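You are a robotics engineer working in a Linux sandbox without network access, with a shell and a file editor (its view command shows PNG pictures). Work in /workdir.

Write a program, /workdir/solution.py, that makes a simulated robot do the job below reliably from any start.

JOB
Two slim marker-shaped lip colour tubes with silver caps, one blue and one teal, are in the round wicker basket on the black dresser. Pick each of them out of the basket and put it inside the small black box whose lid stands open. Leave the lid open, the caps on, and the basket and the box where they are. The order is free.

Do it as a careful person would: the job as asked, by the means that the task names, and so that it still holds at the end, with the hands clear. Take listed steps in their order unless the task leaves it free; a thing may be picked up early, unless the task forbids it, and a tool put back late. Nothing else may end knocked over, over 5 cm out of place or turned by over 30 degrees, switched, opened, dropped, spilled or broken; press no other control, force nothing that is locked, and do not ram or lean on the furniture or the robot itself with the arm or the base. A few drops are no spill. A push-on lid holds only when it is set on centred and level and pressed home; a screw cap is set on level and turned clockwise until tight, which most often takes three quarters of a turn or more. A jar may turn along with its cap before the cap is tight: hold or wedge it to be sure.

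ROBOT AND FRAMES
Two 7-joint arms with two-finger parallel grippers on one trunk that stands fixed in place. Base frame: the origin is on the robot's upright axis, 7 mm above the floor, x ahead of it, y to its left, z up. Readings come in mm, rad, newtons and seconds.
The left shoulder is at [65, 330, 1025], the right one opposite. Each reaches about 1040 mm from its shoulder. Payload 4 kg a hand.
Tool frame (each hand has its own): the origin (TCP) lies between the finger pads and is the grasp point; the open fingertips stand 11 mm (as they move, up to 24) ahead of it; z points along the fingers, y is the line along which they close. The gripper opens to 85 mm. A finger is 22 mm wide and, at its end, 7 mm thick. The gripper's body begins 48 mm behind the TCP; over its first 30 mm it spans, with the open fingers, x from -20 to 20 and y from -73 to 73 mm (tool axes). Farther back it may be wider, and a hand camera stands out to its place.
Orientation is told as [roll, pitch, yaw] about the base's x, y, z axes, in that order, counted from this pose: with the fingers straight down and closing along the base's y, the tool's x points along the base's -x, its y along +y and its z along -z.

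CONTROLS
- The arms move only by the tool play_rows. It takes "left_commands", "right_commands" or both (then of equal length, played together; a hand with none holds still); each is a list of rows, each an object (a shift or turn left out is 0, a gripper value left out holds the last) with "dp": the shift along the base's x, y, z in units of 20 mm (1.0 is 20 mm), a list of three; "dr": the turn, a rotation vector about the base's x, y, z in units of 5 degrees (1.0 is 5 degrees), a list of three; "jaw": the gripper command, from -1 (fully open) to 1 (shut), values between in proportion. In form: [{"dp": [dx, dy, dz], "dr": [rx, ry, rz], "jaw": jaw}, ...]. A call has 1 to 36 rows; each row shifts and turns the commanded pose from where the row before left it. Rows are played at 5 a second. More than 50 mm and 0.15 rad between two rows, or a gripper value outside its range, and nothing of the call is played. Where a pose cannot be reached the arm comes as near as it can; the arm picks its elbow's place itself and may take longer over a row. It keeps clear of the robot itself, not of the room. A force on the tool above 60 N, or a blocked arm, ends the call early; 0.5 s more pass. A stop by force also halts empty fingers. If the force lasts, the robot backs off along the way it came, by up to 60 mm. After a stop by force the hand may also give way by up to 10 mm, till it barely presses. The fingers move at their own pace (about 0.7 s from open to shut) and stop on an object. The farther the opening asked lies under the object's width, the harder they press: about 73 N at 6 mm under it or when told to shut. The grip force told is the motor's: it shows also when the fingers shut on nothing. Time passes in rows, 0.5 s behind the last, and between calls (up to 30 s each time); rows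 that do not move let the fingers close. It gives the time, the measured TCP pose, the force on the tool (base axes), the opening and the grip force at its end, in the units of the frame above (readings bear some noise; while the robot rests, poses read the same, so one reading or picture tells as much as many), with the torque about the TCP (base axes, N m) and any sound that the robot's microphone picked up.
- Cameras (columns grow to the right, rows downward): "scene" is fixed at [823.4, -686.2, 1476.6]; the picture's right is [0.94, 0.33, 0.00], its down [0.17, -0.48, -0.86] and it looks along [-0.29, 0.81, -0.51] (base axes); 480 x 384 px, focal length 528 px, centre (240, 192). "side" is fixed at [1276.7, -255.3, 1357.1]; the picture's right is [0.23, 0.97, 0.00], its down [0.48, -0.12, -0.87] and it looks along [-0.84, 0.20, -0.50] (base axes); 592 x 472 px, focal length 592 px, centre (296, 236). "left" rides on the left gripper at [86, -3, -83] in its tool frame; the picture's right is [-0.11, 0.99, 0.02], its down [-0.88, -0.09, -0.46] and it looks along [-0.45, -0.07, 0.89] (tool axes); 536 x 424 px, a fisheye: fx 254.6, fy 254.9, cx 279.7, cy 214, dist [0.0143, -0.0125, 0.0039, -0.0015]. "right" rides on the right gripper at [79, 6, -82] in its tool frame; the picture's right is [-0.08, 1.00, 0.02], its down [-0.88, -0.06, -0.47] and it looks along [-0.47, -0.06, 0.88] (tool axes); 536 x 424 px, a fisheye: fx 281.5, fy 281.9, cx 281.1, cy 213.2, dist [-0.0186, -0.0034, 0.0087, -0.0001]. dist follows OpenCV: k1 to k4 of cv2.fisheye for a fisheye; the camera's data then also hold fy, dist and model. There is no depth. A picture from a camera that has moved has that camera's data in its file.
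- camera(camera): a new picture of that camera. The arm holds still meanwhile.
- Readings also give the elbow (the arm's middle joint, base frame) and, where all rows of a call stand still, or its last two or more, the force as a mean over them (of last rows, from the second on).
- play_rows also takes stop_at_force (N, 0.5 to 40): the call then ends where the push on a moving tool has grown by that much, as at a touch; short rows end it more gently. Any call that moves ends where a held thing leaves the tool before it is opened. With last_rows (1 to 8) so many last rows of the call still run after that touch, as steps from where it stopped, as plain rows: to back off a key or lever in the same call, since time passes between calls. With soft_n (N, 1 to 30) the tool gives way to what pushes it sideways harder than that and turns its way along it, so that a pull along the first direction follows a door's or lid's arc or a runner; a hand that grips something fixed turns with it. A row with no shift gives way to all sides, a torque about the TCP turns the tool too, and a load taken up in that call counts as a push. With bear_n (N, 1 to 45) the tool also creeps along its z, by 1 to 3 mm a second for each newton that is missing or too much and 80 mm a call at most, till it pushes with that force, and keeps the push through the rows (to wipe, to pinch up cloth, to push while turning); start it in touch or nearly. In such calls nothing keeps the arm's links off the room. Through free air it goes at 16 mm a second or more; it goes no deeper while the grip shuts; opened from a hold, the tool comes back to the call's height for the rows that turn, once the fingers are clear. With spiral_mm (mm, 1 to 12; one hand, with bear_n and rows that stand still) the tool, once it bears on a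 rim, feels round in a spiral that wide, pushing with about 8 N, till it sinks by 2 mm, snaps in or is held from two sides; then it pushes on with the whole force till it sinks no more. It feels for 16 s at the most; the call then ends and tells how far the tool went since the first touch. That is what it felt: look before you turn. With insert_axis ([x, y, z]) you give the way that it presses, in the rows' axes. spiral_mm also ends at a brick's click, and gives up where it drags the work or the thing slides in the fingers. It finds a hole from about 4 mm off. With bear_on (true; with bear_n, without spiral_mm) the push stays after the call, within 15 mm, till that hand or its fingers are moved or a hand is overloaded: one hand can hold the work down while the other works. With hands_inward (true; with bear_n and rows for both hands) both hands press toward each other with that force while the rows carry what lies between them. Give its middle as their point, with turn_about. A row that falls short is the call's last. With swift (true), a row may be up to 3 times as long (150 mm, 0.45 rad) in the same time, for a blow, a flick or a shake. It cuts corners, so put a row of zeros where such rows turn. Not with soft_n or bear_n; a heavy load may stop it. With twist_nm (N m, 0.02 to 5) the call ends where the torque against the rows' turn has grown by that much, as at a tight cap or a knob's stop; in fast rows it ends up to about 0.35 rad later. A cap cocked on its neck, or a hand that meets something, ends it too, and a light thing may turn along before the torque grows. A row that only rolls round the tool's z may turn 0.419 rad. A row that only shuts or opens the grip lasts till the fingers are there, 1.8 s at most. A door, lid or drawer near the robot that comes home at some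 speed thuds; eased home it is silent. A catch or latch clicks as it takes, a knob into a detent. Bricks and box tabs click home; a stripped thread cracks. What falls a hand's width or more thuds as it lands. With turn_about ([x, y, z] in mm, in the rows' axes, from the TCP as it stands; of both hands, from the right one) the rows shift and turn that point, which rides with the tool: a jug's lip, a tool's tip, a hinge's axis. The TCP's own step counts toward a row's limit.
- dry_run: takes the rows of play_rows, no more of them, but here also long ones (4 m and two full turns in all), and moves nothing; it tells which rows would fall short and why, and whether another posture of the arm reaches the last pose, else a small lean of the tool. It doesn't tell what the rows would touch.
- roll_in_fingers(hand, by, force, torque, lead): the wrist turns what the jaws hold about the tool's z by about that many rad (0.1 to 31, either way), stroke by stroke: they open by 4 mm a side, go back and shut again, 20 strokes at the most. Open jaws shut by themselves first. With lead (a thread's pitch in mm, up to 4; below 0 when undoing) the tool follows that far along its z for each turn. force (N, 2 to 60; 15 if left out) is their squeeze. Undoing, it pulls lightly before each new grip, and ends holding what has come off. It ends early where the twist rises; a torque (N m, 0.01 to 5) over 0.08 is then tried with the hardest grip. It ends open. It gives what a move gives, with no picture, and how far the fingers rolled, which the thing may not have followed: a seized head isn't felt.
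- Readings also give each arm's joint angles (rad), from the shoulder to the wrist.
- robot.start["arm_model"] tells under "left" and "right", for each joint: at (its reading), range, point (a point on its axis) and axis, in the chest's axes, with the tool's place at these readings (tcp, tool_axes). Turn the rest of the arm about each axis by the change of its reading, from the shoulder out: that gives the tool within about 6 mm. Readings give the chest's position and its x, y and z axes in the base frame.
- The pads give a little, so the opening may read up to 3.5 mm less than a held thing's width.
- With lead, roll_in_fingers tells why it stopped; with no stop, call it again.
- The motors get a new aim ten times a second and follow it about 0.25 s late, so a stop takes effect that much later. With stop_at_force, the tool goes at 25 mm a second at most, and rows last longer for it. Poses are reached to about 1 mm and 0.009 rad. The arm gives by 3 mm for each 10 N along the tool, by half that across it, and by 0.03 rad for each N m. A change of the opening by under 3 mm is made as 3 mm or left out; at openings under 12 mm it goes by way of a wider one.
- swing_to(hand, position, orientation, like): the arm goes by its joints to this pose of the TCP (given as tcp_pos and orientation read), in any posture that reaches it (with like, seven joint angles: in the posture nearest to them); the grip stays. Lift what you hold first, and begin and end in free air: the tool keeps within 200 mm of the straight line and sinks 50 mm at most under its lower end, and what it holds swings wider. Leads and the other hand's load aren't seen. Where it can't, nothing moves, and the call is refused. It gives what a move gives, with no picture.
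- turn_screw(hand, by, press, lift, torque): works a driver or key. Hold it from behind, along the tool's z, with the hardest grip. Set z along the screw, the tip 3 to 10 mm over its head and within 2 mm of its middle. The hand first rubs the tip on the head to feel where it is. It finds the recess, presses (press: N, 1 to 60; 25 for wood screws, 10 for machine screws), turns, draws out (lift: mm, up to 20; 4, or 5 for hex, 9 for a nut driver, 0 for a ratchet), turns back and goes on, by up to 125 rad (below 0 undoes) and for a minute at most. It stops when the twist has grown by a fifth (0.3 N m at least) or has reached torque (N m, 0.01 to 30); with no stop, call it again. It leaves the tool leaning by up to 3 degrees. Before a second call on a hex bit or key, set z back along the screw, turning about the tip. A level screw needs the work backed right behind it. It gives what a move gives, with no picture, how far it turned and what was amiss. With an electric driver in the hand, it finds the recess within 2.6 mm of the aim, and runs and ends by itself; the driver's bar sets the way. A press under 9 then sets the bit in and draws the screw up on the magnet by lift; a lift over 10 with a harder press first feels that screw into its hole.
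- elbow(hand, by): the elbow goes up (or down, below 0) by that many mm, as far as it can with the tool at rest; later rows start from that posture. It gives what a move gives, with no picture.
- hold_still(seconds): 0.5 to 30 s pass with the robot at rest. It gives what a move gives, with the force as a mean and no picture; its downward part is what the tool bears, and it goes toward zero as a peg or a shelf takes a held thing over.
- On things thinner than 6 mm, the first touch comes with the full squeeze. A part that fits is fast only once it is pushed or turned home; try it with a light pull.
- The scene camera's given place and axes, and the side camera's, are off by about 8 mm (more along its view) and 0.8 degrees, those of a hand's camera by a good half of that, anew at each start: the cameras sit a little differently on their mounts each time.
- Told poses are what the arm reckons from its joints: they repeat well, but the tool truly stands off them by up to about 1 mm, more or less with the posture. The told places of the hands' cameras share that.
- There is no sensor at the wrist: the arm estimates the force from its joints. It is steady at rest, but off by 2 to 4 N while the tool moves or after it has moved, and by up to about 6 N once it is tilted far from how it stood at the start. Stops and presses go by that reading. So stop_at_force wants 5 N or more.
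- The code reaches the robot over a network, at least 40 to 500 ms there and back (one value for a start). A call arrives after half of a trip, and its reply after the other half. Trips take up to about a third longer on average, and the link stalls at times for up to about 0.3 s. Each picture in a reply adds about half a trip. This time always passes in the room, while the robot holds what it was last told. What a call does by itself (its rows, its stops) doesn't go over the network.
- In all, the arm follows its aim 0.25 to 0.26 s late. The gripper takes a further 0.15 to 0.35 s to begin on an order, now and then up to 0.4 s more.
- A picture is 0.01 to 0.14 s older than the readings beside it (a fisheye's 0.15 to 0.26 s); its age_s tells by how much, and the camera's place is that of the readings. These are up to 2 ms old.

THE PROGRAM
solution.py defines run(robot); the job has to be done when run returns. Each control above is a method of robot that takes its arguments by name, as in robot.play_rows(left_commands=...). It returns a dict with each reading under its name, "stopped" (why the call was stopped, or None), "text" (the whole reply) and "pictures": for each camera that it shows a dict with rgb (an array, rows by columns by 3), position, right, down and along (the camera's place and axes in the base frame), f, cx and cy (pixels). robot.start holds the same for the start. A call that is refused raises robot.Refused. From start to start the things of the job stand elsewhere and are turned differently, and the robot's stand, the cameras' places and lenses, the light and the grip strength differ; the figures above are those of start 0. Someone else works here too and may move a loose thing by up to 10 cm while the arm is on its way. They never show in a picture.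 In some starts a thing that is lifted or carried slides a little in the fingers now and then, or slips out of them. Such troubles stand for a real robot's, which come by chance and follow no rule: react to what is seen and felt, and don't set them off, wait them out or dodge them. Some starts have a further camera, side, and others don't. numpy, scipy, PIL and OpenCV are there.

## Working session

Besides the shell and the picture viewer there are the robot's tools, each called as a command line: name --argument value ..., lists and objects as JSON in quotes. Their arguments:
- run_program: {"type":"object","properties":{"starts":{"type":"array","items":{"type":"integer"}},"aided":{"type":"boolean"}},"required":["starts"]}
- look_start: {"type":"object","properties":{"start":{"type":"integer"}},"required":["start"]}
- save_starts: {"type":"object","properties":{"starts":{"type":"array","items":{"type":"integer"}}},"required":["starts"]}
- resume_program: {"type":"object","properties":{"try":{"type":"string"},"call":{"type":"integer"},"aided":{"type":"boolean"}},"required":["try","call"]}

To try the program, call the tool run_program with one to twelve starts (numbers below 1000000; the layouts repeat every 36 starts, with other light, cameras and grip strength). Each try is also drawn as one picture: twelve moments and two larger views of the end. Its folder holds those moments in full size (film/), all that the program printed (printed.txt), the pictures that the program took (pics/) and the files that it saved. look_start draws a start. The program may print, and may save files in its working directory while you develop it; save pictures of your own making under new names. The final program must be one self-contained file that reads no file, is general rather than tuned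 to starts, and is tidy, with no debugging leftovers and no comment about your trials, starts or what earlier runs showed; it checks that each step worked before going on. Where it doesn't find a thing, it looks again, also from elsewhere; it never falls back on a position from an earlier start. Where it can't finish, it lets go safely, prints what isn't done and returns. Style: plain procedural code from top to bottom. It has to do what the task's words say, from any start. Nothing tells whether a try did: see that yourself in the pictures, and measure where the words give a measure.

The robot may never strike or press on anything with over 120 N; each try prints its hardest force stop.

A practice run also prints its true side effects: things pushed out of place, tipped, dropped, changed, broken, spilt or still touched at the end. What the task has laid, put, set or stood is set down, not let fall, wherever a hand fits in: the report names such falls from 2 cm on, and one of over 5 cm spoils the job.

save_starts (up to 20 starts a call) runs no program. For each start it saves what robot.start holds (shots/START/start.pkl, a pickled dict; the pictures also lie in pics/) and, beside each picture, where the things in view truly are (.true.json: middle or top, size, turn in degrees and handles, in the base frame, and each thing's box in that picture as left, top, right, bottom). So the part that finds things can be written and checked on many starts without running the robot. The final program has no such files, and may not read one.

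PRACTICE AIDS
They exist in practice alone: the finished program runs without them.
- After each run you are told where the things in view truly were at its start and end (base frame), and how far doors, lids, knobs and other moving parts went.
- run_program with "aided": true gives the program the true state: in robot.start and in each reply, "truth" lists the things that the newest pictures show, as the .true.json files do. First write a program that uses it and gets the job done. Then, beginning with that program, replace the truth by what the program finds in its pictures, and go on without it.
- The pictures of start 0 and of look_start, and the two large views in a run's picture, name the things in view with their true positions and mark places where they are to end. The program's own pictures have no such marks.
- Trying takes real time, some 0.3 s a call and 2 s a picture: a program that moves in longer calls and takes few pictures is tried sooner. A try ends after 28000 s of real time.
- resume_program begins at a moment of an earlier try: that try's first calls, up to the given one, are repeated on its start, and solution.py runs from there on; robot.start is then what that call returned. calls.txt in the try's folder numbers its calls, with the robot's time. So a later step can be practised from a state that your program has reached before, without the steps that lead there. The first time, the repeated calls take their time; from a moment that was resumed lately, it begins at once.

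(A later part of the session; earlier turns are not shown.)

View /workdir/pics/end019.png

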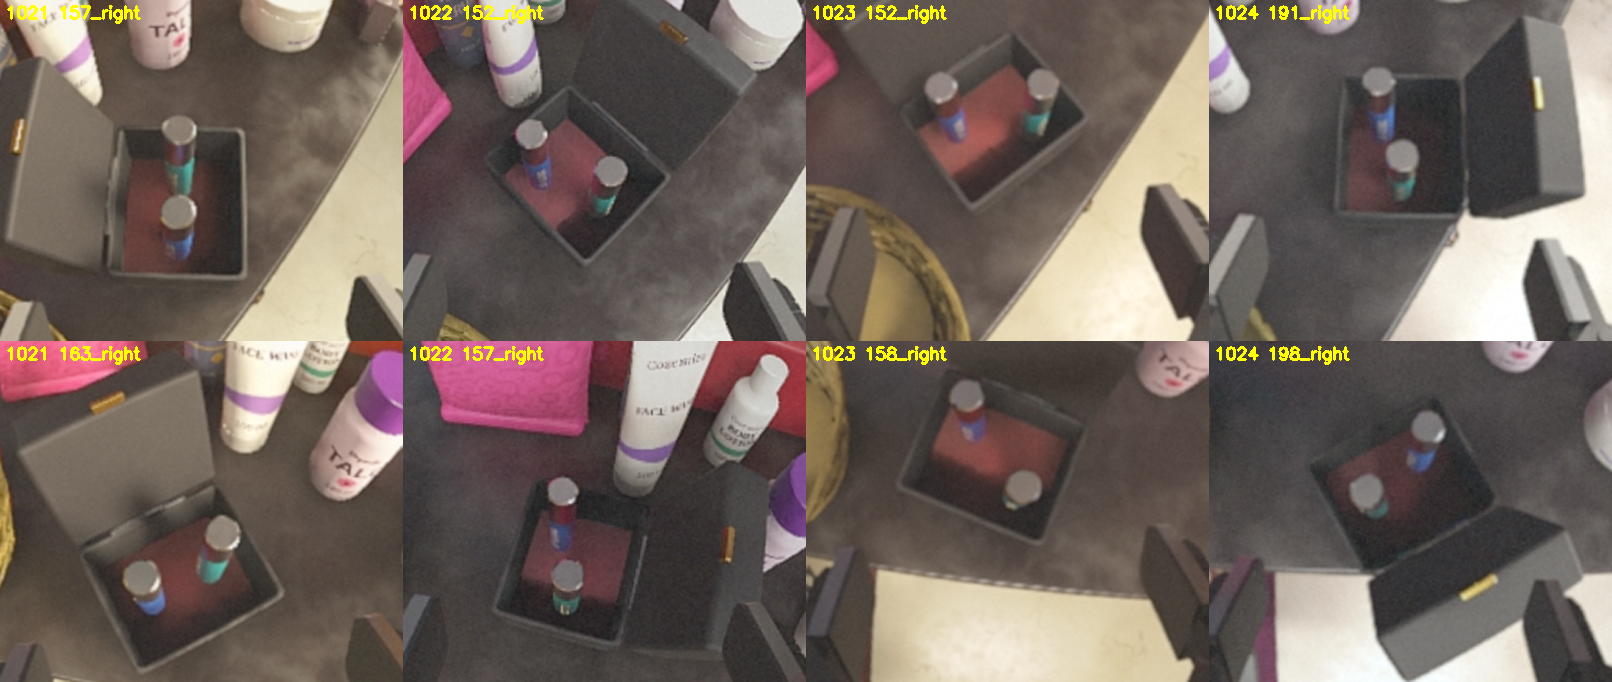

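run_program --starts '[1027,1028,1029,1030,1032,1035,1037,1038,1039,1040,1042,1043]' --aided false

```text
start 1027: the program ran to its end; ended at 252 s after 138 calls; force stops 0; side effects: none; picture: runs/020_start1027/film.png
truly, at the start (base frame, mm): lip gloss middle [621.0, 208.0, 908.0], turned -50.0 degrees; bangle box top [813.0, 153.0, 871.0], turned -121.0 degrees; lip gloss middle [653.0, 169.0, 908.0], turned -50.0 degrees; pedestal fan head middle [468.0, 437.0, 1173.0], turned to 0.2 degrees (shut 0.0, open -22.0); pedestal fan blades middle [468.0, 443.0, 1175.0], turned to -0.0 degrees (shut 0.0, open 360.0); pedestal fan neck middle [453.0, 573.0, 1056.0], turned to 0.0 degrees (shut 0.0, open -75.0); lip gloss cap middle [653.0, 169.0, 952.0], turned -50.0 degrees; lip gloss cap middle [621.0, 208.0, 952.0], turned -50.0 degrees; wicker basket middle [637.0, 188.0, 914.0], turned -50.0 degrees; pedestal fan speed switch middle [431.0, 538.0, 887.0], slid to 0.0 (shut 0.0, open 60.0)
truly, at the end (base frame, mm): lip gloss middle [801.0, 131.0, 907.0], turned -83.0 degrees; bangle box top [813.0, 153.0, 871.0], turned -121.0 degrees; lip gloss middle [812.0, 182.0, 907.0], turned -71.0 degrees; lip gloss cap middle [801.0, 131.0, 951.0], turned -83.0 degrees; bangle box lid middle [877.0, 115.0, 958.0], turned to 110.0 degrees (shut 0.0, open 110.0); lip gloss cap middle [812.0, 182.0, 951.0], turned -71.0 degrees; talc bottle cap middle [966.0, 74.0, 988.0], turned -46.0 degrees; bangle box middle [813.0, 153.0, 894.0], turned -121.0 degrees; face wash tube middle [935.0, 163.0, 959.0], turned -32.0 degrees; hair serum bottle cap middle [948.0, 223.0, 1038.0], turned -45.0 degrees; make-up pouch middle [829.0, 262.0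, 942.0]; talc bottle middle [966.0, 74.0, 928.0], turned -46.0 degrees; wicker basket middle [637.0, 188.0, 914.0], turned -50.0 degrees; hair serum bottle middle [948.0, 223.0, 953.0], turned -45.0 degrees; body lotion bottle cap middle [1012.0, 166.0, 980.0], turned -43.0 degrees; face wash tube cap middle [935.0, 163.0, 877.0], turned -32.0 degrees
truly, parts that move: pedestal fan head turns from 0 (shut) to -22 (open) degrees: 0.2 at the start, 0.2 to 0.2 on the way, 0.2 at the end; pedestal fan blades turns from 0 (shut) to 360 (open) degrees: -0 at the start, -0 to -0 on the way, -0 at the end; pedestal fan neck turns from 0 (shut) to -75 (open) degrees: 0 at the start, 0 to 0 on the way, 0 at the end; pedestal fan speed switch slides from 0 (shut) to 60 (open) mm: 0 at the start, 0 to 0 on the way, 0 at the end; pedestal fan swing knob slides from 0 (shut) to 12 (open) mm: -0 at the start, -0 to -0 on the way, -0 at the end; bangle box lid turns from 0 (shut) to 110 (open) degrees: 110 at the start, 110 to 110 on the way, 110 at the end; body mist pump slides from 0 (shut) to 5 (open) mm: -0 at the start, -0 to -0 on the way, -0 at the end
Done: both tubes are inside the box.

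start 1028: the program ran to its end; ended at 280 s after 135 calls; force stops 0; side effects: none; picture: runs/020_start1028/film.png
truly, at the start (base frame, mm): lip gloss middle [628.0, 88.0, 914.0], turned -69.0 degrees; bangle box top [754.0, -89.0, 877.0], turned -131.0 degrees; lip gloss middle [646.0, 41.0, 914.0], turned -69.0 degrees; pedestal fan head middle [512.0, 328.0, 1180.0], turned to 0.2 degrees (shut 0.0, open -22.0); pedestal fan blades middle [513.0, 334.0, 1182.0], turned to -0.0 degrees (shut 0.0, open 360.0); lip gloss cap middle [628.0, 88.0, 959.0], turned -69.0 degrees; pedestal fan neck middle [522.0, 463.0, 1063.0], turned to 0.0 degrees (shut 0.0, open -75.0); lip gloss cap middle [646.0, 41.0, 959.0], turned -69.0 degrees; wicker basket middle [637.0, 65.0, 921.0], turned -69.0 degrees; pedestal fan speed switch middle [494.0, 434.0, 894.0], slid to 0.0 (shut 0.0, open 60.0)
truly, at the end (base frame, mm): lip gloss middle [739.0, -109.0, 913.0], turned -88.0 degrees; bangle box top [754.0, -89.0, 877.0], turned -131.0 degrees; lip gloss middle [773.0, -72.0, 913.0], turned -140.0 degrees; lip gloss cap middle [739.0, -109.0, 958.0], turned -88.0 degrees; bangle box lid middle [806.0, -133.0, 970.0], turned to 99.6 degrees (shut 0.0, open 110.0); lip gloss cap middle [773.0, -72.0, 958.0], turned -140.0 degrees; bangle box middle [754.0, -89.0, 901.0], turned -131.0 degrees; talc bottle cap middle [935.0, -121.0, 994.0], turned -57.0 degrees; face wash tube middle [908.0, -37.0, 966.0], turned -39.0 degrees; talc bottle middle [935.0, -121.0, 935.0], turned -57.0 degrees; wicker basket middle [637.0, 65.0, 921.0], turned -69.0 degrees; make-up pouch middle [815.0, 96.0, 949.0]; hair serum bottle cap middle [954.0, 29.0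, 1045.0], turned -36.0 degrees; face wash tube cap middle [908.0, -37.0, 884.0], turned -39.0 degrees; cold cream jar lid middle [950.0, -246.0, 926.0], turned -45.0 degrees; body lotion bottle cap middle [997.0, -39.0, 987.0], turned -53.0 degrees
truly, parts that move: pedestal fan head turns from 0 (shut) to -22 (open) degrees: 0.2 at the start, 0.2 to 0.2 on the way, 0.2 at the end; pedestal fan blades turns from 0 (shut) to 360 (open) degrees: -0 at the start, -0 to -0 on the way, -0 at the end; pedestal fan neck turns from 0 (shut) to -75 (open) degrees: 0 at the start, 0 to 0 on the way, 0 at the end; pedestal fan speed switch slides from 0 (shut) to 60 (open) mm: 0 at the start, 0 to 0 on the way, 0 at the end; pedestal fan swing knob slides from 0 (shut) to 12 (open) mm: -0 at the start, -0 to -0 on the way, -0 at the end; bangle box lid turns from 0 (shut) to 110 (open) degrees: 99.5 at the start, 99.5 to 99.6 on the way, 99.6 at the end; body mist pump slides from 0 (shut) to 5 (open) mm: -0 at the start, -0 to -0 on the way, -0 at the end
Done: both tubes are inside the box.

start 1029: the program ran to its end; ended at 250 s after 134 calls; force stops 0; side effects: none; picture: runs/020_start1029/film.png
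truly, at the start (base frame, mm): lip gloss middle [521.0, -363.0, 920.0], turned -98.0 degrees; bangle box top [478.0, -559.0, 883.0], turned 175.0 degrees; lip gloss middle [514.0, -412.0, 920.0], turned -98.0 degrees; lip gloss cap middle [514.0, -412.0, 965.0], turned -98.0 degrees; lip gloss cap middle [521.0, -363.0, 965.0], turned -98.0 degrees; wicker basket middle [518.0, -388.0, 927.0], turned -98.0 degrees; bangle box lid middle [472.0, -627.0, 975.0], turned to 99.8 degrees (shut 0.0, open 110.0); bangle box middle [478.0, -559.0, 907.0], turned 175.0 degrees; face wash tube middle [599.0, -608.0, 972.0], turned -92.0 degrees; make-up pouch middle [675.0, -495.0, 954.0]; face wash tube cap middle [599.0, -608.0, 889.0], turned -92.0 degrees; talc bottle cap middle [588.0, -723.0, 1000.0], turned -100.0 degrees; hair serum bottle cap middle [706.0, -640.0, 1051.0], turned -105.0 degrees; pedestal fan head middle [594.0, -106.0, 1186.0], turned to 0.2 degrees (shut 0.0, open -22.0); pedestal fan blades middle [599.0, -103.0, 1187.0], turned to -0.0 degrees (shut 0.0, open 360.0); talc bottle middle [588.0, -723.0, 940.0], turned -100.0 degrees
truly, at the end (base frame, mm): lip gloss middle [500.0, -560.0, 919.0], turned 156.0 degrees; bangle box top [478.0, -559.0, 883.0], turned 175.0 degrees; lip gloss middle [454.0, -542.0, 919.0], turned -113.0 degrees; lip gloss cap middle [454.0, -542.0, 964.0], turned -113.0 degrees; bangle box lid middle [472.0, -627.0, 975.0], turned to 99.8 degrees (shut 0.0, open 110.0); lip gloss cap middle [500.0, -560.0, 964.0], turned 156.0 degrees; bangle box middle [478.0, -559.0, 907.0], turned 175.0 degrees; face wash tube middle [599.0, -608.0, 972.0], turned -92.0 degrees; talc bottle cap middle [588.0, -723.0, 1000.0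], turned -100.0 degrees; wicker basket middle [518.0, -388.0, 927.0], turned -98.0 degrees; face wash tube cap middle [599.0, -608.0, 889.0], turned -92.0 degrees; talc bottle middle [588.0, -723.0, 940.0], turned -100.0 degrees; hair serum bottle cap middle [706.0, -640.0, 1051.0], turned -105.0 degrees; make-up pouch middle [675.0, -495.0, 954.0]; cold cream jar lid middle [512.0, -823.0, 932.0], turned -88.0 degrees; body lotion bottle cap middle [690.0, -707.0, 993.0], turned -97.0 degrees
truly, parts that move: bangle box lid turns from 0 (shut) to 110 (open) degrees: 99.8 at the start, 99.8 to 99.8 on the way, 99.8 at the end; pedestal fan head turns from 0 (shut) to -22 (open) degrees: 0.2 at the start, 0.2 to 0.2 on the way, 0.2 at the end; pedestal fan blades turns from 0 (shut) to 360 (open) degrees: -0 at the start, -0 to -0 on the way, -0 at the end; body mist pump slides from 0 (shut) to 5 (open) mm: -0 at the start, -0 to -0 on the way, -0 at the end; pedestal fan neck turns from 0 (shut) to -75 (open) degrees: 0 at the start, 0 to 0 on the way, 0 at the end
Done: both tubes are inside the box.

start 1030: the program ran to its end; ended at 226 s after 131 calls; force stops 0; side effects: none; picture: runs/020_start1030/film.png
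truly, at the start (base frame, mm): lip gloss middle [691.0, 153.0, 916.0], turned -49.0 degrees; bangle box top [825.0, -9.0, 879.0], turned -51.0 degrees; lip gloss middle [723.0, 115.0, 916.0], turned -49.0 degrees; pedestal fan head middle [545.0, 392.0, 1181.0], turned to 0.2 degrees (shut 0.0, open -22.0); pedestal fan blades middle [545.0, 398.0, 1183.0], turned to -0.0 degrees (shut 0.0, open 360.0); pedestal fan swing knob middle [553.0, 553.0, 1288.0], slid to -0.0 (shut 0.0, open 12.0); pedestal fan neck middle [539.0, 528.0, 1064.0], turned to 0.0 degrees (shut 0.0, open -75.0)
truly, at the end (base frame, mm): 
truly, parts that move: pedestal fan head turns from 0 (shut) to -22 (open) degrees: 0.2 at the start, 0.2 to 0.2 on the way, 0.2 at the end; pedestal fan blades turns from 0 (shut) to 360 (open) degrees: -0 at the start, -0 to -0 on the way, -0 at the end; pedestal fan swing knob slides from 0 (shut) to 12 (open) mm: -0 at the start, -0 to -0 on the way, -0 at the end; pedestal fan neck turns from 0 (shut) to -75 (open) degrees: 0 at the start, 0 to 0 on the way, 0 at the end; bangle box lid turns from 0 (shut) to 110 (open) degrees: 100 at the start, 100 to 100 on the way, 100 at the end
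Done: both tubes are inside the box.

start 1032: the program ran to its end; ended at 315 s after 141 calls; force stops 0; side effects: none; picture: runs/020_start1032/film.png
truly, at the start (base frame, mm): lip gloss middle [549.0, -359.0, 903.0], turned -106.0 degrees; bangle box top [547.0, -598.0, 866.0], turned 1.0 degrees; lip gloss middle [536.0, -407.0, 903.0], turned -106.0 degrees; lip gloss cap middle [536.0, -407.0, 947.0], turned -106.0 degrees; bangle box lid middle [545.0, -523.0, 953.0], turned to 110.0 degrees (shut 0.0, open 110.0); lip gloss cap middle [549.0, -359.0, 947.0], turned -106.0 degrees; wicker basket middle [543.0, -383.0, 910.0], turned -106.0 degrees; pedestal fan head middle [597.0, -113.0, 1169.0], turned to 0.2 degrees (shut 0.0, open -22.0); pedestal fan blades middle [601.0, -108.0, 1170.0], turned to -0.0 degrees (shut 0.0, open 360.0); bangle box middle [547.0, -598.0, 889.0], turned 1.0 degrees
truly, at the end (base frame, mm): lip gloss middle [571.0, -613.0, 902.0], turned -148.0 degrees; bangle box top [547.0, -598.0, 866.0], turned 1.0 degrees; lip gloss middle [523.0, -599.0, 902.0], turned -142.0 degrees; lip gloss cap middle [523.0, -599.0, 946.0], turned -142.0 degrees; lip gloss cap middle [571.0, -613.0, 946.0], turned -148.0 degrees; bangle box lid middle [546.0, -523.0, 953.0], turned to 110.0 degrees (shut 0.0, open 110.0); bangle box middle [547.0, -598.0, 889.0], turned 1.0 degrees; talc bottle cap middle [667.0, -725.0, 983.0], turned -93.0 degrees; face wash tube middle [693.0, -646.0, 955.0], turned -74.0 degrees; talc bottle middle [667.0, -725.0, 923.0], turned -93.0 degrees; hair serum bottle cap middle [765.0, -611.0, 1034.0], turned -93.0 degrees; wicker basket middle [543.0, -383.0, 910.0], turned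 -106.0 degrees; face wash tube cap middle [693.0, -646.0, 872.0], turned -74.0 degrees; cold cream jar lid middle [603.0, -834.0, 915.0], turned -81.0 degrees; make-up pouch middle [731.0, -499.0, 937.0]; hair serum bottle middle [765.0, -611.0, 948.0], turned -93.0 degrees
truly, parts that move: bangle box lid turns from 0 (shut) to 110 (open) degrees: 110 at the start, 110 to 110 on the way, 110 at the end; pedestal fan head turns from 0 (shut) to -22 (open) degrees: 0.2 at the start, 0.2 to 0.2 on the way, 0.2 at the end; pedestal fan blades turns from 0 (shut) to 360 (open) degrees: -0 at the start, -0 to -0 on the way, -0 at the end; body mist pump slides from 0 (shut) to 5 (open) mm: -0 at the start, -0 to -0 on the way, -0 at the end; pedestal fan neck turns from 0 (shut) to -75 (open) degrees: 0 at the start, 0 to 0 on the way, 0 at the end; pedestal fan speed switch slides from 0 (shut) to 60 (open) mm: 0 at the start, 0 to 0 on the way, 0 at the end
Done: both tubes are inside the box.

start 1035: the program ran to its end; ended at 287 s after 136 calls; force stops 0; side effects: none; picture: runs/020_start1035/film.png
truly, at the start (base frame, mm): lip gloss middle [552.0, -325.0, 903.0], turned -73.0 degrees; bangle box top [569.0, -594.0, 866.0], turned 6.0 degrees; lip gloss middle [566.0, -373.0, 903.0], turned -73.0 degrees; pedestal fan head middle [619.0, -82.0, 1169.0], turned to 0.2 degrees (shut 0.0, open -22.0); pedestal fan blades middle [624.0, -78.0, 1171.0], turned to -0.0 degrees (shut 0.0, open 360.0); bangle box lid middle [562.0, -525.0, 958.0], turned to 101.3 degrees (shut 0.0, open 110.0); lip gloss cap middle [566.0, -373.0, 948.0], turned -73.0 degrees; lip gloss cap middle [552.0, -325.0, 948.0], turned -73.0 degrees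; pedestal fan swing knob middle [739.0, 26.0, 1276.0], slid to -0.0 (shut 0.0, open 12.0); wicker basket middle [559.0, -349.0, 910.0], turned -73.0 degrees; pedestal fan neck middle [711.0, 18.0, 1052.0], turned to 0.0 degrees (shut 0.0, open -75.0); bangle box middle [569.0, -594.0, 890.0], turned 6.0 degrees
truly, at the end (base frame, mm): lip gloss middle [593.0, -607.0, 902.0], turned -53.0 degrees; bangle box top [569.0, -594.0, 866.0], turned 6.0 degrees; lip gloss middle [544.0, -596.0, 902.0], turned -23.0 degrees; lip gloss cap middle [544.0, -596.0, 947.0], turned -23.0 degrees; bangle box lid middle [562.0, -525.0, 958.0], turned to 101.4 degrees (shut 0.0, open 110.0); lip gloss cap middle [593.0, -607.0, 947.0], turned -53.0 degrees; bangle box middle [569.0, -594.0, 890.0], turned 6.0 degrees; talc bottle cap middle [671.0, -696.0, 983.0], turned -95.0 degrees; hair serum bottle cap middle [741.0, -553.0, 1034.0], turned -151.0 degrees; talc bottle middle [671.0, -696.0, 924.0], turned -95.0 degrees; face wash tube middle [718.0, -614.0, 955.0], turned -81.0 degrees; cold cream jar lid middle [604.0, -803.0, 915.0], turned -83.0 degrees; hair serum bottle middle [741.0, -553.0, 949.0], turned -151.0 degrees; cold cream jar middle [604.0, -803.0, 890.0], turned -83.0 degrees; body lotion bottle cap middle [770.0, -671.0, 976.0], turned -92.0 degrees; face wash tube cap middle [718.0, -614.0, 873.0], turned -81.0 degrees
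truly, parts that move: pedestal fan head turns from 0 (shut) to -22 (open) degrees: 0.2 at the start, 0.2 to 0.2 on the way, 0.2 at the end; pedestal fan blades turns from 0 (shut) to 360 (open) degrees: -0 at the start, -0 to -0 on the way, -0 at the end; bangle box lid turns from 0 (shut) to 110 (open) degrees: 101.3 at the start, 101.3 to 101.4 on the way, 101.4 at the end; pedestal fan swing knob slides from 0 (shut) to 12 (open) mm: -0 at the start, -0 to -0 on the way, -0 at the end; pedestal fan neck turns from 0 (shut) to -75 (open) degrees: 0 at the start, 0 to 0 on the way, 0 at the end; body mist pump slides from 0 (shut) to 5 (open) mm: -0 at the start, -0 to -0 on the way, -0 at the end; pedestal fan speed switch slides from 0 (shut) to 60 (open) mm: 0 at the start, 0 to 0 on the way, 0 at the end
Done: both tubes are inside the box.

start 1037: the program ran to its end; ended at 284 s after 142 calls; force stops 0; side effects: none; picture: runs/020_start1037/film.png
truly, at the start (base frame, mm): lip gloss middle [607.0, -331.0, 908.0], turned -99.0 degrees; bangle box top [605.0, -560.0, 871.0], turned 174.0 degrees; lip gloss middle [599.0, -380.0, 908.0], turned -99.0 degrees; pedestal fan head middle [625.0, -81.0, 1173.0], turned to 0.2 degrees (shut 0.0, open -22.0); pedestal fan blades middle [629.0, -77.0, 1175.0], turned to -0.0 degrees (shut 0.0, open 360.0); pedestal fan neck middle [709.0, 26.0, 1056.0], turned to 0.0 degrees (shut 0.0, open -75.0); lip gloss cap middle [599.0, -380.0, 952.0], turned -99.0 degrees; lip gloss cap middle [607.0, -331.0, 952.0], turned -99.0 degrees; wicker basket middle [603.0, -355.0, 914.0], turned -99.0 degrees
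truly, at the end (base frame, mm): lip gloss middle [581.0, -557.0, 907.0], turned -151.0 degrees; bangle box top [605.0, -560.0, 871.0], turned 174.0 degrees; lip gloss middle [629.0, -562.0, 907.0], turned 178.0 degrees; lip gloss cap middle [581.0, -557.0, 951.0], turned -151.0 degrees; bangle box lid middle [598.0, -628.0, 962.0], turned to 101.1 degrees (shut 0.0, open 110.0); lip gloss cap middle [629.0, -562.0, 951.0], turned 178.0 degrees; bangle box middle [605.0, -560.0, 894.0], turned 174.0 degrees; face wash tube middle [728.0, -596.0, 959.0], turned -70.0 degrees; talc bottle cap middle [726.0, -689.0, 988.0], turned -90.0 degrees; talc bottle middle [726.0, -689.0, 928.0], turned -90.0 degrees; make-up pouch middle [747.0, -467.0, 942.0]; face wash tube cap middle [728.0, -596.0, 877.0], turned -70.0 degrees; wicker basket middle [603.0, -355.0, 914.0], turned -99.0 degrees; hair serum bottle cap middle [825.0, -581.0, 1038.0], turned -75.0 degrees; cold cream jar lid middle [668.0, -801.0, 920.0], turned -78.0 degrees; body lotion bottle cap middle [823.0, -656.0, 980.0], turned -87.0 degrees
truly, parts that move: pedestal fan head turns from 0 (shut) to -22 (open) degrees: 0.2 at the start, 0.2 to 0.2 on the way, 0.2 at the end; pedestal fan blades turns from 0 (shut) to 360 (open) degrees: -0 at the start, -0 to -0 on the way, -0 at the end; pedestal fan neck turns from 0 (shut) to -75 (open) degrees: 0 at the start, 0 to 0 on the way, 0 at the end; bangle box lid turns from 0 (shut) to 110 (open) degrees: 101.1 at the start, 101.1 to 101.1 on the way, 101.1 at the end; body mist pump slides from 0 (shut) to 5 (open) mm: -0 at the start, -0 to -0 on the way, -0 at the end; pedestal fan speed switch slides from 0 (shut) to 60 (open) mm: 0 at the start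, 0 to 0 on the way, 0 at the end
Done: both tubes are inside the box.

start 1038: the program ran to its end; ended at 235 s after 133 calls; force stops 0; side effects: none; picture: runs/020_start1038/film.png
truly, at the start (base frame, mm): lip gloss middle [531.0, -343.0, 921.0], turned -76.0 degrees; bangle box top [505.0, -571.0, 884.0], turned -74.0 degrees; lip gloss middle [543.0, -391.0, 921.0], turned -76.0 degrees; pedestal fan head middle [596.0, -80.0, 1187.0], turned to 0.2 degrees (shut 0.0, open -22.0); pedestal fan blades middle [601.0, -76.0, 1188.0], turned to -0.0 degrees (shut 0.0, open 360.0); lip gloss cap middle [531.0, -343.0, 965.0], turned -76.0 degrees; lip gloss cap middle [543.0, -391.0, 965.0], turned -76.0 degrees; wicker basket middle [537.0, -367.0, 928.0], turned -76.0 degrees; bangle box lid middle [570.0, -553.0, 977.0], turned to 97.8 degrees (shut 0.0, open 110.0); bangle box middle [505.0, -571.0, 907.0], turned -74.0 degrees; pedestal fan speed switch middle [653.0, 12.0, 900.0], slid to 0.0 (shut 0.0, open 60.0); hair serum bottle cap middle [708.0, -599.0, 1051.0], turned -109.0 degrees; talc bottle cap middle [613.0, -696.0, 1001.0], turned -98.0 degrees; face wash tube middle [647.0, -632.0, 973.0], turned -74.0 degrees; make-up pouch middle [712.0, -466.0, 955.0]; body mist pump middle [804.0, -448.0, 1188.0], slid to -0.0 (shut 0.0, open 5.0)
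truly, at the end (base frame, mm): lip gloss middle [511.0, -595.0, 920.0], turned -94.0 degrees; bangle box top [506.0, -571.0, 884.0], turned -74.0 degrees; lip gloss middle [483.0, -553.0, 920.0], turned -82.0 degrees; lip gloss cap middle [483.0, -553.0, 964.0], turned -82.0 degrees; lip gloss cap middle [511.0, -595.0, 964.0], turned -94.0 degrees; bangle box lid middle [570.0, -553.0, 977.0], turned to 97.9 degrees (shut 0.0, open 110.0); bangle box middle [506.0, -571.0, 907.0], turned -74.0 degrees; talc bottle cap middle [613.0, -696.0, 1001.0], turned -98.0 degrees; face wash tube middle [647.0, -632.0, 973.0], turned -74.0 degrees; talc bottle middle [613.0, -696.0, 941.0], turned -98.0 degrees; hair serum bottle cap middle [708.0, -599.0, 1051.0], turned -109.0 degrees; cold cream jar lid middle [541.0, -799.0, 933.0], turned -86.0 degrees; wicker basket middle [537.0, -367.0, 928.0], turned -76.0 degrees; face wash tube cap middle [647.0, -632.0, 890.0], turned -74.0 degrees; hair serum bottle middle [708.0, -599.0, 966.0], turned -109.0 degrees; cold cream jar middle [541.0, -799.0, 908.0], turned -86.0 degrees
truly, parts that move: pedestal fan head turns from 0 (shut) to -22 (open) degrees: 0.2 at the start, 0.2 to 0.2 on the way, 0.2 at the end; pedestal fan blades turns from 0 (shut) to 360 (open) degrees: -0 at the start, -0 to -0 on the way, -0 at the end; bangle box lid turns from 0 (shut) to 110 (open) degrees: 97.8 at the start, 97.8 to 97.9 on the way, 97.9 at the end; pedestal fan speed switch slides from 0 (shut) to 60 (open) mm: 0 at the start, 0 to 0 on the way, 0 at the end; body mist pump slides from 0 (shut) to 5 (open) mm: -0 at the start, -0 to -0 on the way, -0 at the end; pedestal fan neck turns from 0 (shut) to -75 (open) degrees: 0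 at the start, 0 to 0 on the way, 0 at the end
Done: both tubes are inside the box.

start 1039: the program ran to its end; ended at 238 s after 130 calls; force stops 0; side effects: none; picture: runs/020_start1039/film.png
truly, at the start (base frame, mm): lip gloss middle [637.0, 215.0, 912.0], turned -23.0 degrees; bangle box top [833.0, 12.0, 875.0], turned -113.0 degrees; lip gloss middle [683.0, 195.0, 912.0], turned -23.0 degrees; pedestal fan head middle [487.0, 427.0, 1178.0], turned to 0.2 degrees (shut 0.0, open -22.0); pedestal fan blades middle [487.0, 432.0, 1180.0], turned to -0.0 degrees (shut 0.0, open 360.0); lip gloss cap middle [637.0, 215.0, 957.0], turned -23.0 degrees; pedestal fan neck middle [474.0, 562.0, 1061.0], turned to 0.0 degrees (shut 0.0, open -75.0); lip gloss cap middle [683.0, 195.0, 957.0], turned -23.0 degrees; wicker basket middle [660.0, 205.0, 919.0], turned -23.0 degrees; pedestal fan speed switch middle [451.0, 528.0, 892.0], slid to 0.0 (shut 0.0, open 60.0)
truly, at the end (base frame, mm): lip gloss middle [844.0, 33.0, 911.0], turned -41.0 degrees; bangle box top [833.0, 12.0, 875.0], turned -113.0 degrees; lip gloss middle [810.0, -4.0, 911.0], turned -23.0 degrees; lip gloss cap middle [810.0, -4.0, 956.0], turned -23.0 degrees; bangle box lid middle [895.0, -14.0, 968.0], turned to 98.1 degrees (shut 0.0, open 110.0); lip gloss cap middle [844.0, 33.0, 956.0], turned -41.0 degrees; bangle box middle [833.0, 12.0, 899.0], turned -113.0 degrees; talc bottle cap middle [977.0, 53.0, 992.0], turned -47.0 degrees; face wash tube middle [923.0, 113.0, 964.0], turned -54.0 degrees; talc bottle middle [977.0, 53.0, 933.0], turned -47.0 degrees; cold cream jar lid middle [1012.0, -67.0, 924.0], turned -35.0 degrees; hair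 serum bottle cap middle [937.0, 182.0, 1043.0], turned -64.0 degrees; cold cream jar middle [1012.0, -67.0, 899.0], turned -35.0 degrees; face wash tube cap middle [923.0, 113.0, 882.0], turned -54.0 degrees; hair serum bottle middle [937.0, 182.0, 958.0], turned -64.0 degrees; perfume bottle cap middle [1071.0, 40.0, 991.0], turned -40.0 degrees
truly, parts that move: pedestal fan head turns from 0 (shut) to -22 (open) degrees: 0.2 at the start, 0.2 to 0.2 on the way, 0.2 at the end; pedestal fan blades turns from 0 (shut) to 360 (open) degrees: -0 at the start, -0 to -0 on the way, -0 at the end; pedestal fan neck turns from 0 (shut) to -75 (open) degrees: 0 at the start, 0 to 0 on the way, 0 at the end; pedestal fan speed switch slides from 0 (shut) to 60 (open) mm: 0 at the start, 0 to 0 on the way, 0 at the end; bangle box lid turns from 0 (shut) to 110 (open) degrees: 98 at the start, 98 to 98.1 on the way, 98.1 at the end; body mist pump slides from 0 (shut) to 5 (open) mm: -0 at the start, -0 to -0 on the way, -0 at the end
Done: both tubes are inside the box.

start 1040: the program ran to its end; ended at 271 s after 131 calls; force stops 0; side effects: none; picture: runs/020_start1040/film.png
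truly, at the start (base frame, mm): lip gloss middle [713.0, 159.0, 916.0], turned -34.0 degrees; lip gloss middle [755.0, 131.0, 916.0], turned -34.0 degrees; pedestal fan head middle [562.0, 382.0, 1182.0], turned to 0.2 degrees (shut 0.0, open -22.0); pedestal fan blades middle [563.0, 388.0, 1184.0], turned to -0.0 degrees (shut 0.0, open 360.0); pedestal fan neck middle [556.0, 518.0, 1065.0], turned to 0.0 degrees (shut 0.0, open -75.0); lip gloss cap middle [713.0, 159.0, 961.0], turned -34.0 degrees; lip gloss cap middle [755.0, 131.0, 961.0], turned -34.0 degrees; pedestal fan speed switch middle [532.0, 485.0, 896.0], slid to 0.0 (shut 0.0, open 60.0); wicker basket middle [734.0, 145.0, 923.0], turned -34.0 degrees
truly, at the end (base frame, mm): lip gloss middle [871.0, 38.0, 915.0], turned -118.0 degrees; bangle box top [861.0, 19.0, 879.0], turned 154.0 degrees; lip gloss middle [842.0, 44.0, 915.0], turned -64.0 degrees; bangle box lid middle [832.0, -43.0, 971.0], turned to 99.9 degrees (shut 0.0, open 110.0); lip gloss cap middle [842.0, 44.0, 960.0], turned -64.0 degrees; lip gloss cap middle [871.0, 38.0, 960.0], turned -118.0 degrees; bangle box middle [861.0, 19.0, 903.0], turned 154.0 degrees; talc bottle cap middle [1034.0, -15.0, 996.0], turned -50.0 degrees; face wash tube middle [996.0, 68.0, 968.0], turned -52.0 degrees; talc bottle middle [1034.0, -15.0, 937.0], turned -50.0 degrees; wicker basket middle [734.0, 145.0, 923.0], turned -34.0 degrees; hair serum bottle cap middle [1019.0, 149.0, 1047.0], turned -47.0 degrees; face wash tube cap middle [996.0, 68.0, 886.0], turned -52.0 degrees; cold cream jar lid middle [1063.0, -137.0, 928.0], turned -38.0 degrees; make-up pouch middle [907.0, 208.0, 950.0]; body lotion bottle cap middle [1086.0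, 73.0, 989.0], turned -47.0 degrees
truly, parts that move: pedestal fan head turns from 0 (shut) to -22 (open) degrees: 0.2 at the start, 0.2 to 0.2 on the way, 0.2 at the end; pedestal fan blades turns from 0 (shut) to 360 (open) degrees: -0 at the start, -0 to -0 on the way, -0 at the end; pedestal fan neck turns from 0 (shut) to -75 (open) degrees: 0 at the start, 0 to 0 on the way, 0 at the end; pedestal fan speed switch slides from 0 (shut) to 60 (open) mm: 0 at the start, 0 to 0 on the way, 0 at the end; bangle box lid turns from 0 (shut) to 110 (open) degrees: 99.8 at the start, 99.8 to 99.9 on the way, 99.9 at the end; body mist pump slides from 0 (shut) to 5 (open) mm: -0 at the start, -0 to -0 on the way, -0 at the end
Done: both tubes are inside the box.

start 1042: the program ran to its end; ended at 289 s after 131 calls; force stops 0; side effects: none; picture: runs/020_start1042/film.png
truly, at the start (base frame, mm): lip gloss middle [713.0, 101.0, 908.0], turned -98.0 degrees; bangle box top [720.0, -95.0, 871.0], turned 178.0 degrees; lip gloss middle [706.0, 52.0, 908.0], turned -98.0 degrees; lip gloss cap middle [713.0, 101.0, 952.0], turned -98.0 degrees; lip gloss cap middle [706.0, 52.0, 952.0], turned -98.0 degrees; wicker basket middle [710.0, 76.0, 915.0], turned -98.0 degrees; pedestal fan head middle [761.0, 361.0, 1174.0], turned to 0.2 degrees (shut 0.0, open -22.0); pedestal fan blades middle [765.0, 365.0, 1175.0], turned to -0.0 degrees (shut 0.0, open 360.0); bangle box lid middle [718.0, -168.0, 960.0], turned to 106.9 degrees (shut 0.0, open 110.0)
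truly, at the end (base frame, mm): lip gloss middle [695.0, -94.0, 907.0], turned -158.0 degrees; bangle box top [720.0, -95.0, 871.0], turned 178.0 degrees; lip gloss middle [744.0, -96.0, 907.0], turned -168.0 degrees; bangle box lid middle [718.0, -168.0, 960.0], turned to 107.0 degrees (shut 0.0, open 110.0); lip gloss cap middle [695.0, -94.0, 951.0], turned -158.0 degrees; lip gloss cap middle [744.0, -96.0, 951.0], turned -168.0 degrees; bangle box middle [720.0, -95.0, 894.0], turned 178.0 degrees; talc bottle cap middle [856.0, -249.0, 988.0], turned -91.0 degrees; face wash tube middle [888.0, -139.0, 960.0], turned -128.0 degrees; talc bottle middle [856.0, -249.0, 928.0], turned -91.0 degrees; wicker basket middle [710.0, 76.0, 915.0], turned -98.0 degrees; hair serum bottle cap middle [964.0, -138.0, 1039.0], turned -88.0 degrees; face wash tube cap middle [888.0, -139.0, 877.0], turned -128.0 degrees; cold cream jar lid middle [798.0, -360.0, 920.0], turned -79.0 degrees; body lotion bottle cap middle [953.0, -216.0, 980.0], turned -88.0 degrees; make-up pouch middle [901.0, -1.0, 942.0]
truly, parts that move: pedestal fan head turns from 0 (shut) to -22 (open) degrees: 0.2 at the start, 0.2 to 0.2 on the way, 0.2 at the end; pedestal fan blades turns from 0 (shut) to 360 (open) degrees: -0 at the start, -0 to -0 on the way, -0 at the end; bangle box lid turns from 0 (shut) to 110 (open) degrees: 106.9 at the start, 106.9 to 107 on the way, 107 at the end; blusher compact lid turns from 0 (shut) to 110 (open) degrees: -0 at the start, -0 to -0 on the way, -0 at the end; body mist pump slides from 0 (shut) to 5 (open) mm: -0 at the start, -0 to -0 on the way, -0 at the end
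Done: both tubes are inside the box.

start 1043: the program ran to its end; ended at 260 s after 131 calls; force stops 0; side effects: none; picture: runs/020_start1043/film.png
truly, at the start (base frame, mm): lip gloss middle [496.0, -337.0, 911.0], turned -73.0 degrees; bangle box top [496.0, -622.0, 874.0], turned 178.0 degrees; lip gloss middle [511.0, -385.0, 911.0], turned -73.0 degrees; lip gloss cap middle [511.0, -385.0, 956.0], turned -73.0 degrees; lip gloss cap middle [496.0, -337.0, 956.0], turned -73.0 degrees; wicker basket middle [504.0, -361.0, 918.0], turned -73.0 degrees; bangle box lid middle [494.0, -689.0, 967.0], turned to 98.8 degrees (shut 0.0, open 110.0); bangle box middle [496.0, -622.0, 898.0], turned 178.0 degrees; talc bottle cap middle [606.0, -714.0, 991.0], turned -97.0 degrees
truly, at the end (base frame, mm): lip gloss middle [520.0, -624.0, 910.0], turned -98.0 degrees; bangle box top [496.0, -622.0, 874.0], turned 178.0 degrees; lip gloss middle [473.0, -606.0, 910.0], turned -89.0 degrees; lip gloss cap middle [473.0, -606.0, 955.0], turned -89.0 degrees; bangle box lid middle [494.0, -689.0, 967.0], turned to 98.9 degrees (shut 0.0, open 110.0); lip gloss cap middle [520.0, -624.0, 955.0], turned -98.0 degrees; bangle box middle [496.0, -622.0, 898.0], turned 178.0 degrees; talc bottle cap middle [606.0, -714.0, 991.0], turned -97.0 degrees; talc bottle middle [606.0, -714.0, 931.0], turned -97.0 degrees; face wash tube middle [651.0, -624.0, 963.0], turned -69.0 degrees; cold cream jar lid middle [535.0, -818.0, 923.0], turned -85.0 degrees; cold cream jar middle [535.0, -818.0, 898.0], turned -85.0 degrees; hair serum bottle cap middle [722.0, -613.0, 1042.0], turned -77.0 degrees; perfume bottle cap middle [656.0, -794.0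, 990.0], turned -90.0 degrees; face wash tube cap middle [651.0, -624.0, 880.0], turned -69.0 degrees; body lotion bottle cap middle [706.0, -692.0, 984.0], turned -94.0 degrees
truly, parts that move: bangle box lid turns from 0 (shut) to 110 (open) degrees: 98.8 at the start, 98.8 to 98.9 on the way, 98.9 at the end; pedestal fan head turns from 0 (shut) to -22 (open) degrees: 0.2 at the start, 0.2 to 0.2 on the way, 0.2 at the end; pedestal fan blades turns from 0 (shut) to 360 (open) degrees: -0 at the start, -0 to -0 on the way, -0 at the end; body mist pump slides from 0 (shut) to 5 (open) mm: -0 at the start, -0 to -0 on the way, -0 at the end; pedestal fan neck turns from 0 (shut) to -75 (open) degrees: 0 at the start, 0 to 0 on the way, 0 at the end; pedestal fan speed switch slides from 0 (shut) to 60 (open) mm: 0 at the start, 0 to 0 on the way, 0 at the end
Done: both tubes are inside the box.
```

```bash
cd /workdir && python3 - <<'E'
import glob,cv2,numpy as np,json
def tile(x,t):
    im=cv2.imread(x); im=(255*(im/255.)**0.65).astype(np.uint8)
    im=cv2.resize(im[110:380,130:430],None,fx=1.1,fy=1.1,interpolation=cv2.INTER_CUBIC)
    cv2.putText(im,f'{t} {x[-13:-10]}',(5,18),0,0.55,(0,255,255),2); return im
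a=[tile(x,1030) for x in sorted(glob.glob('runs/020_start1030/pics/*_right.png'))[-2:]]
f=sorted(glob.glob('runs/014_start1010/pics/*_right.png'))
a+=[tile(x,1010) for x in f[12:20]]
cv2.imwrite('pics/end020.png',np.vstack([np.hstack(a[:5]),np.hstack(a[5:])]))
E
md5sum solution.py runs/014_start1008/solution.py runs/019_start1015/solution.py runs/020_start1043/solution.py; grep -nE "open\(|pickle|truth|imwrite|imread|np\.load|TODO|debug" solution.py; grep -n "print(" solution.py; cat runs/014_*/printed.txt runs/019_*/printed.txt runs/020_*/printed.txt | sed -E 's/row [0-9]+//; s/(blue|teal)//g' | cut -c1-90 | sort | uniq -c; grep -lE "left the tool|slipped" runs/014_*/printed.txt runs/019_*/printed.txt runs/020_*/printed.txt | wc -l
```

```text
a083dd6e483d7b4aee38b9f3218b5576  solution.py
a083dd6e483d7b4aee38b9f3218b5576  runs/014_start1008/solution.py
a083dd6e483d7b4aee38b9f3218b5576  runs/019_start1015/solution.py
a083dd6e483d7b4aee38b9f3218b5576  runs/020_start1043/solution.py
950:            print(trouble, "- looking again")
1186:            print(f"Moving the {colour} tube failed: {trouble}")
1204:            print(f"The work was broken off: {trouble}")
1207:            print("Done: both tubes are inside the box.")
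1210:        print(f"Not done: the {colour} tube was not seen inside the box.")
     36 Done: both tubes are inside the box.
     10 Moving the  tube failed: stopped in  (right hand): the held thing left the tool; the comma
      1 Moving the  tube failed: the  tube could not be lowered into the box
      1 Moving the  tube failed: the arm fell short of its aim
      3 Moving the  tube failed: the tube slipped out of the fingers
6
```

View /workdir/pics/end020.png

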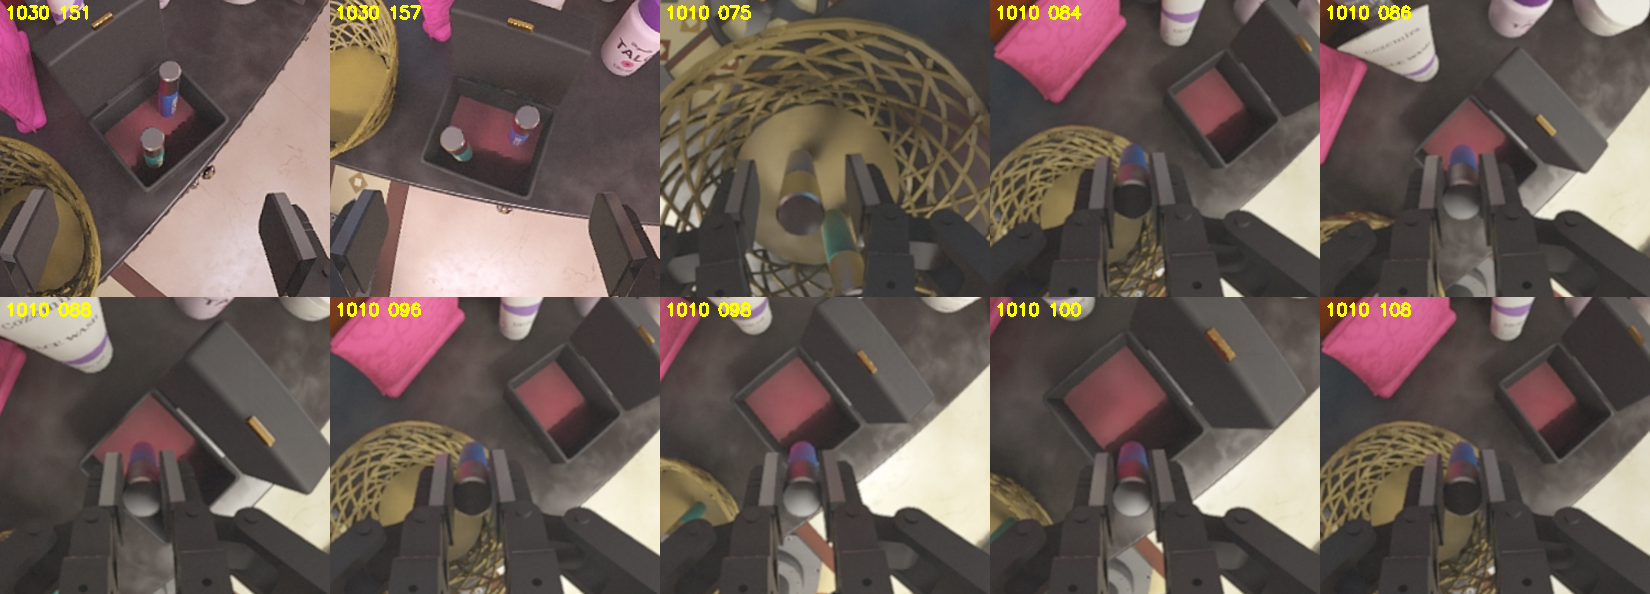

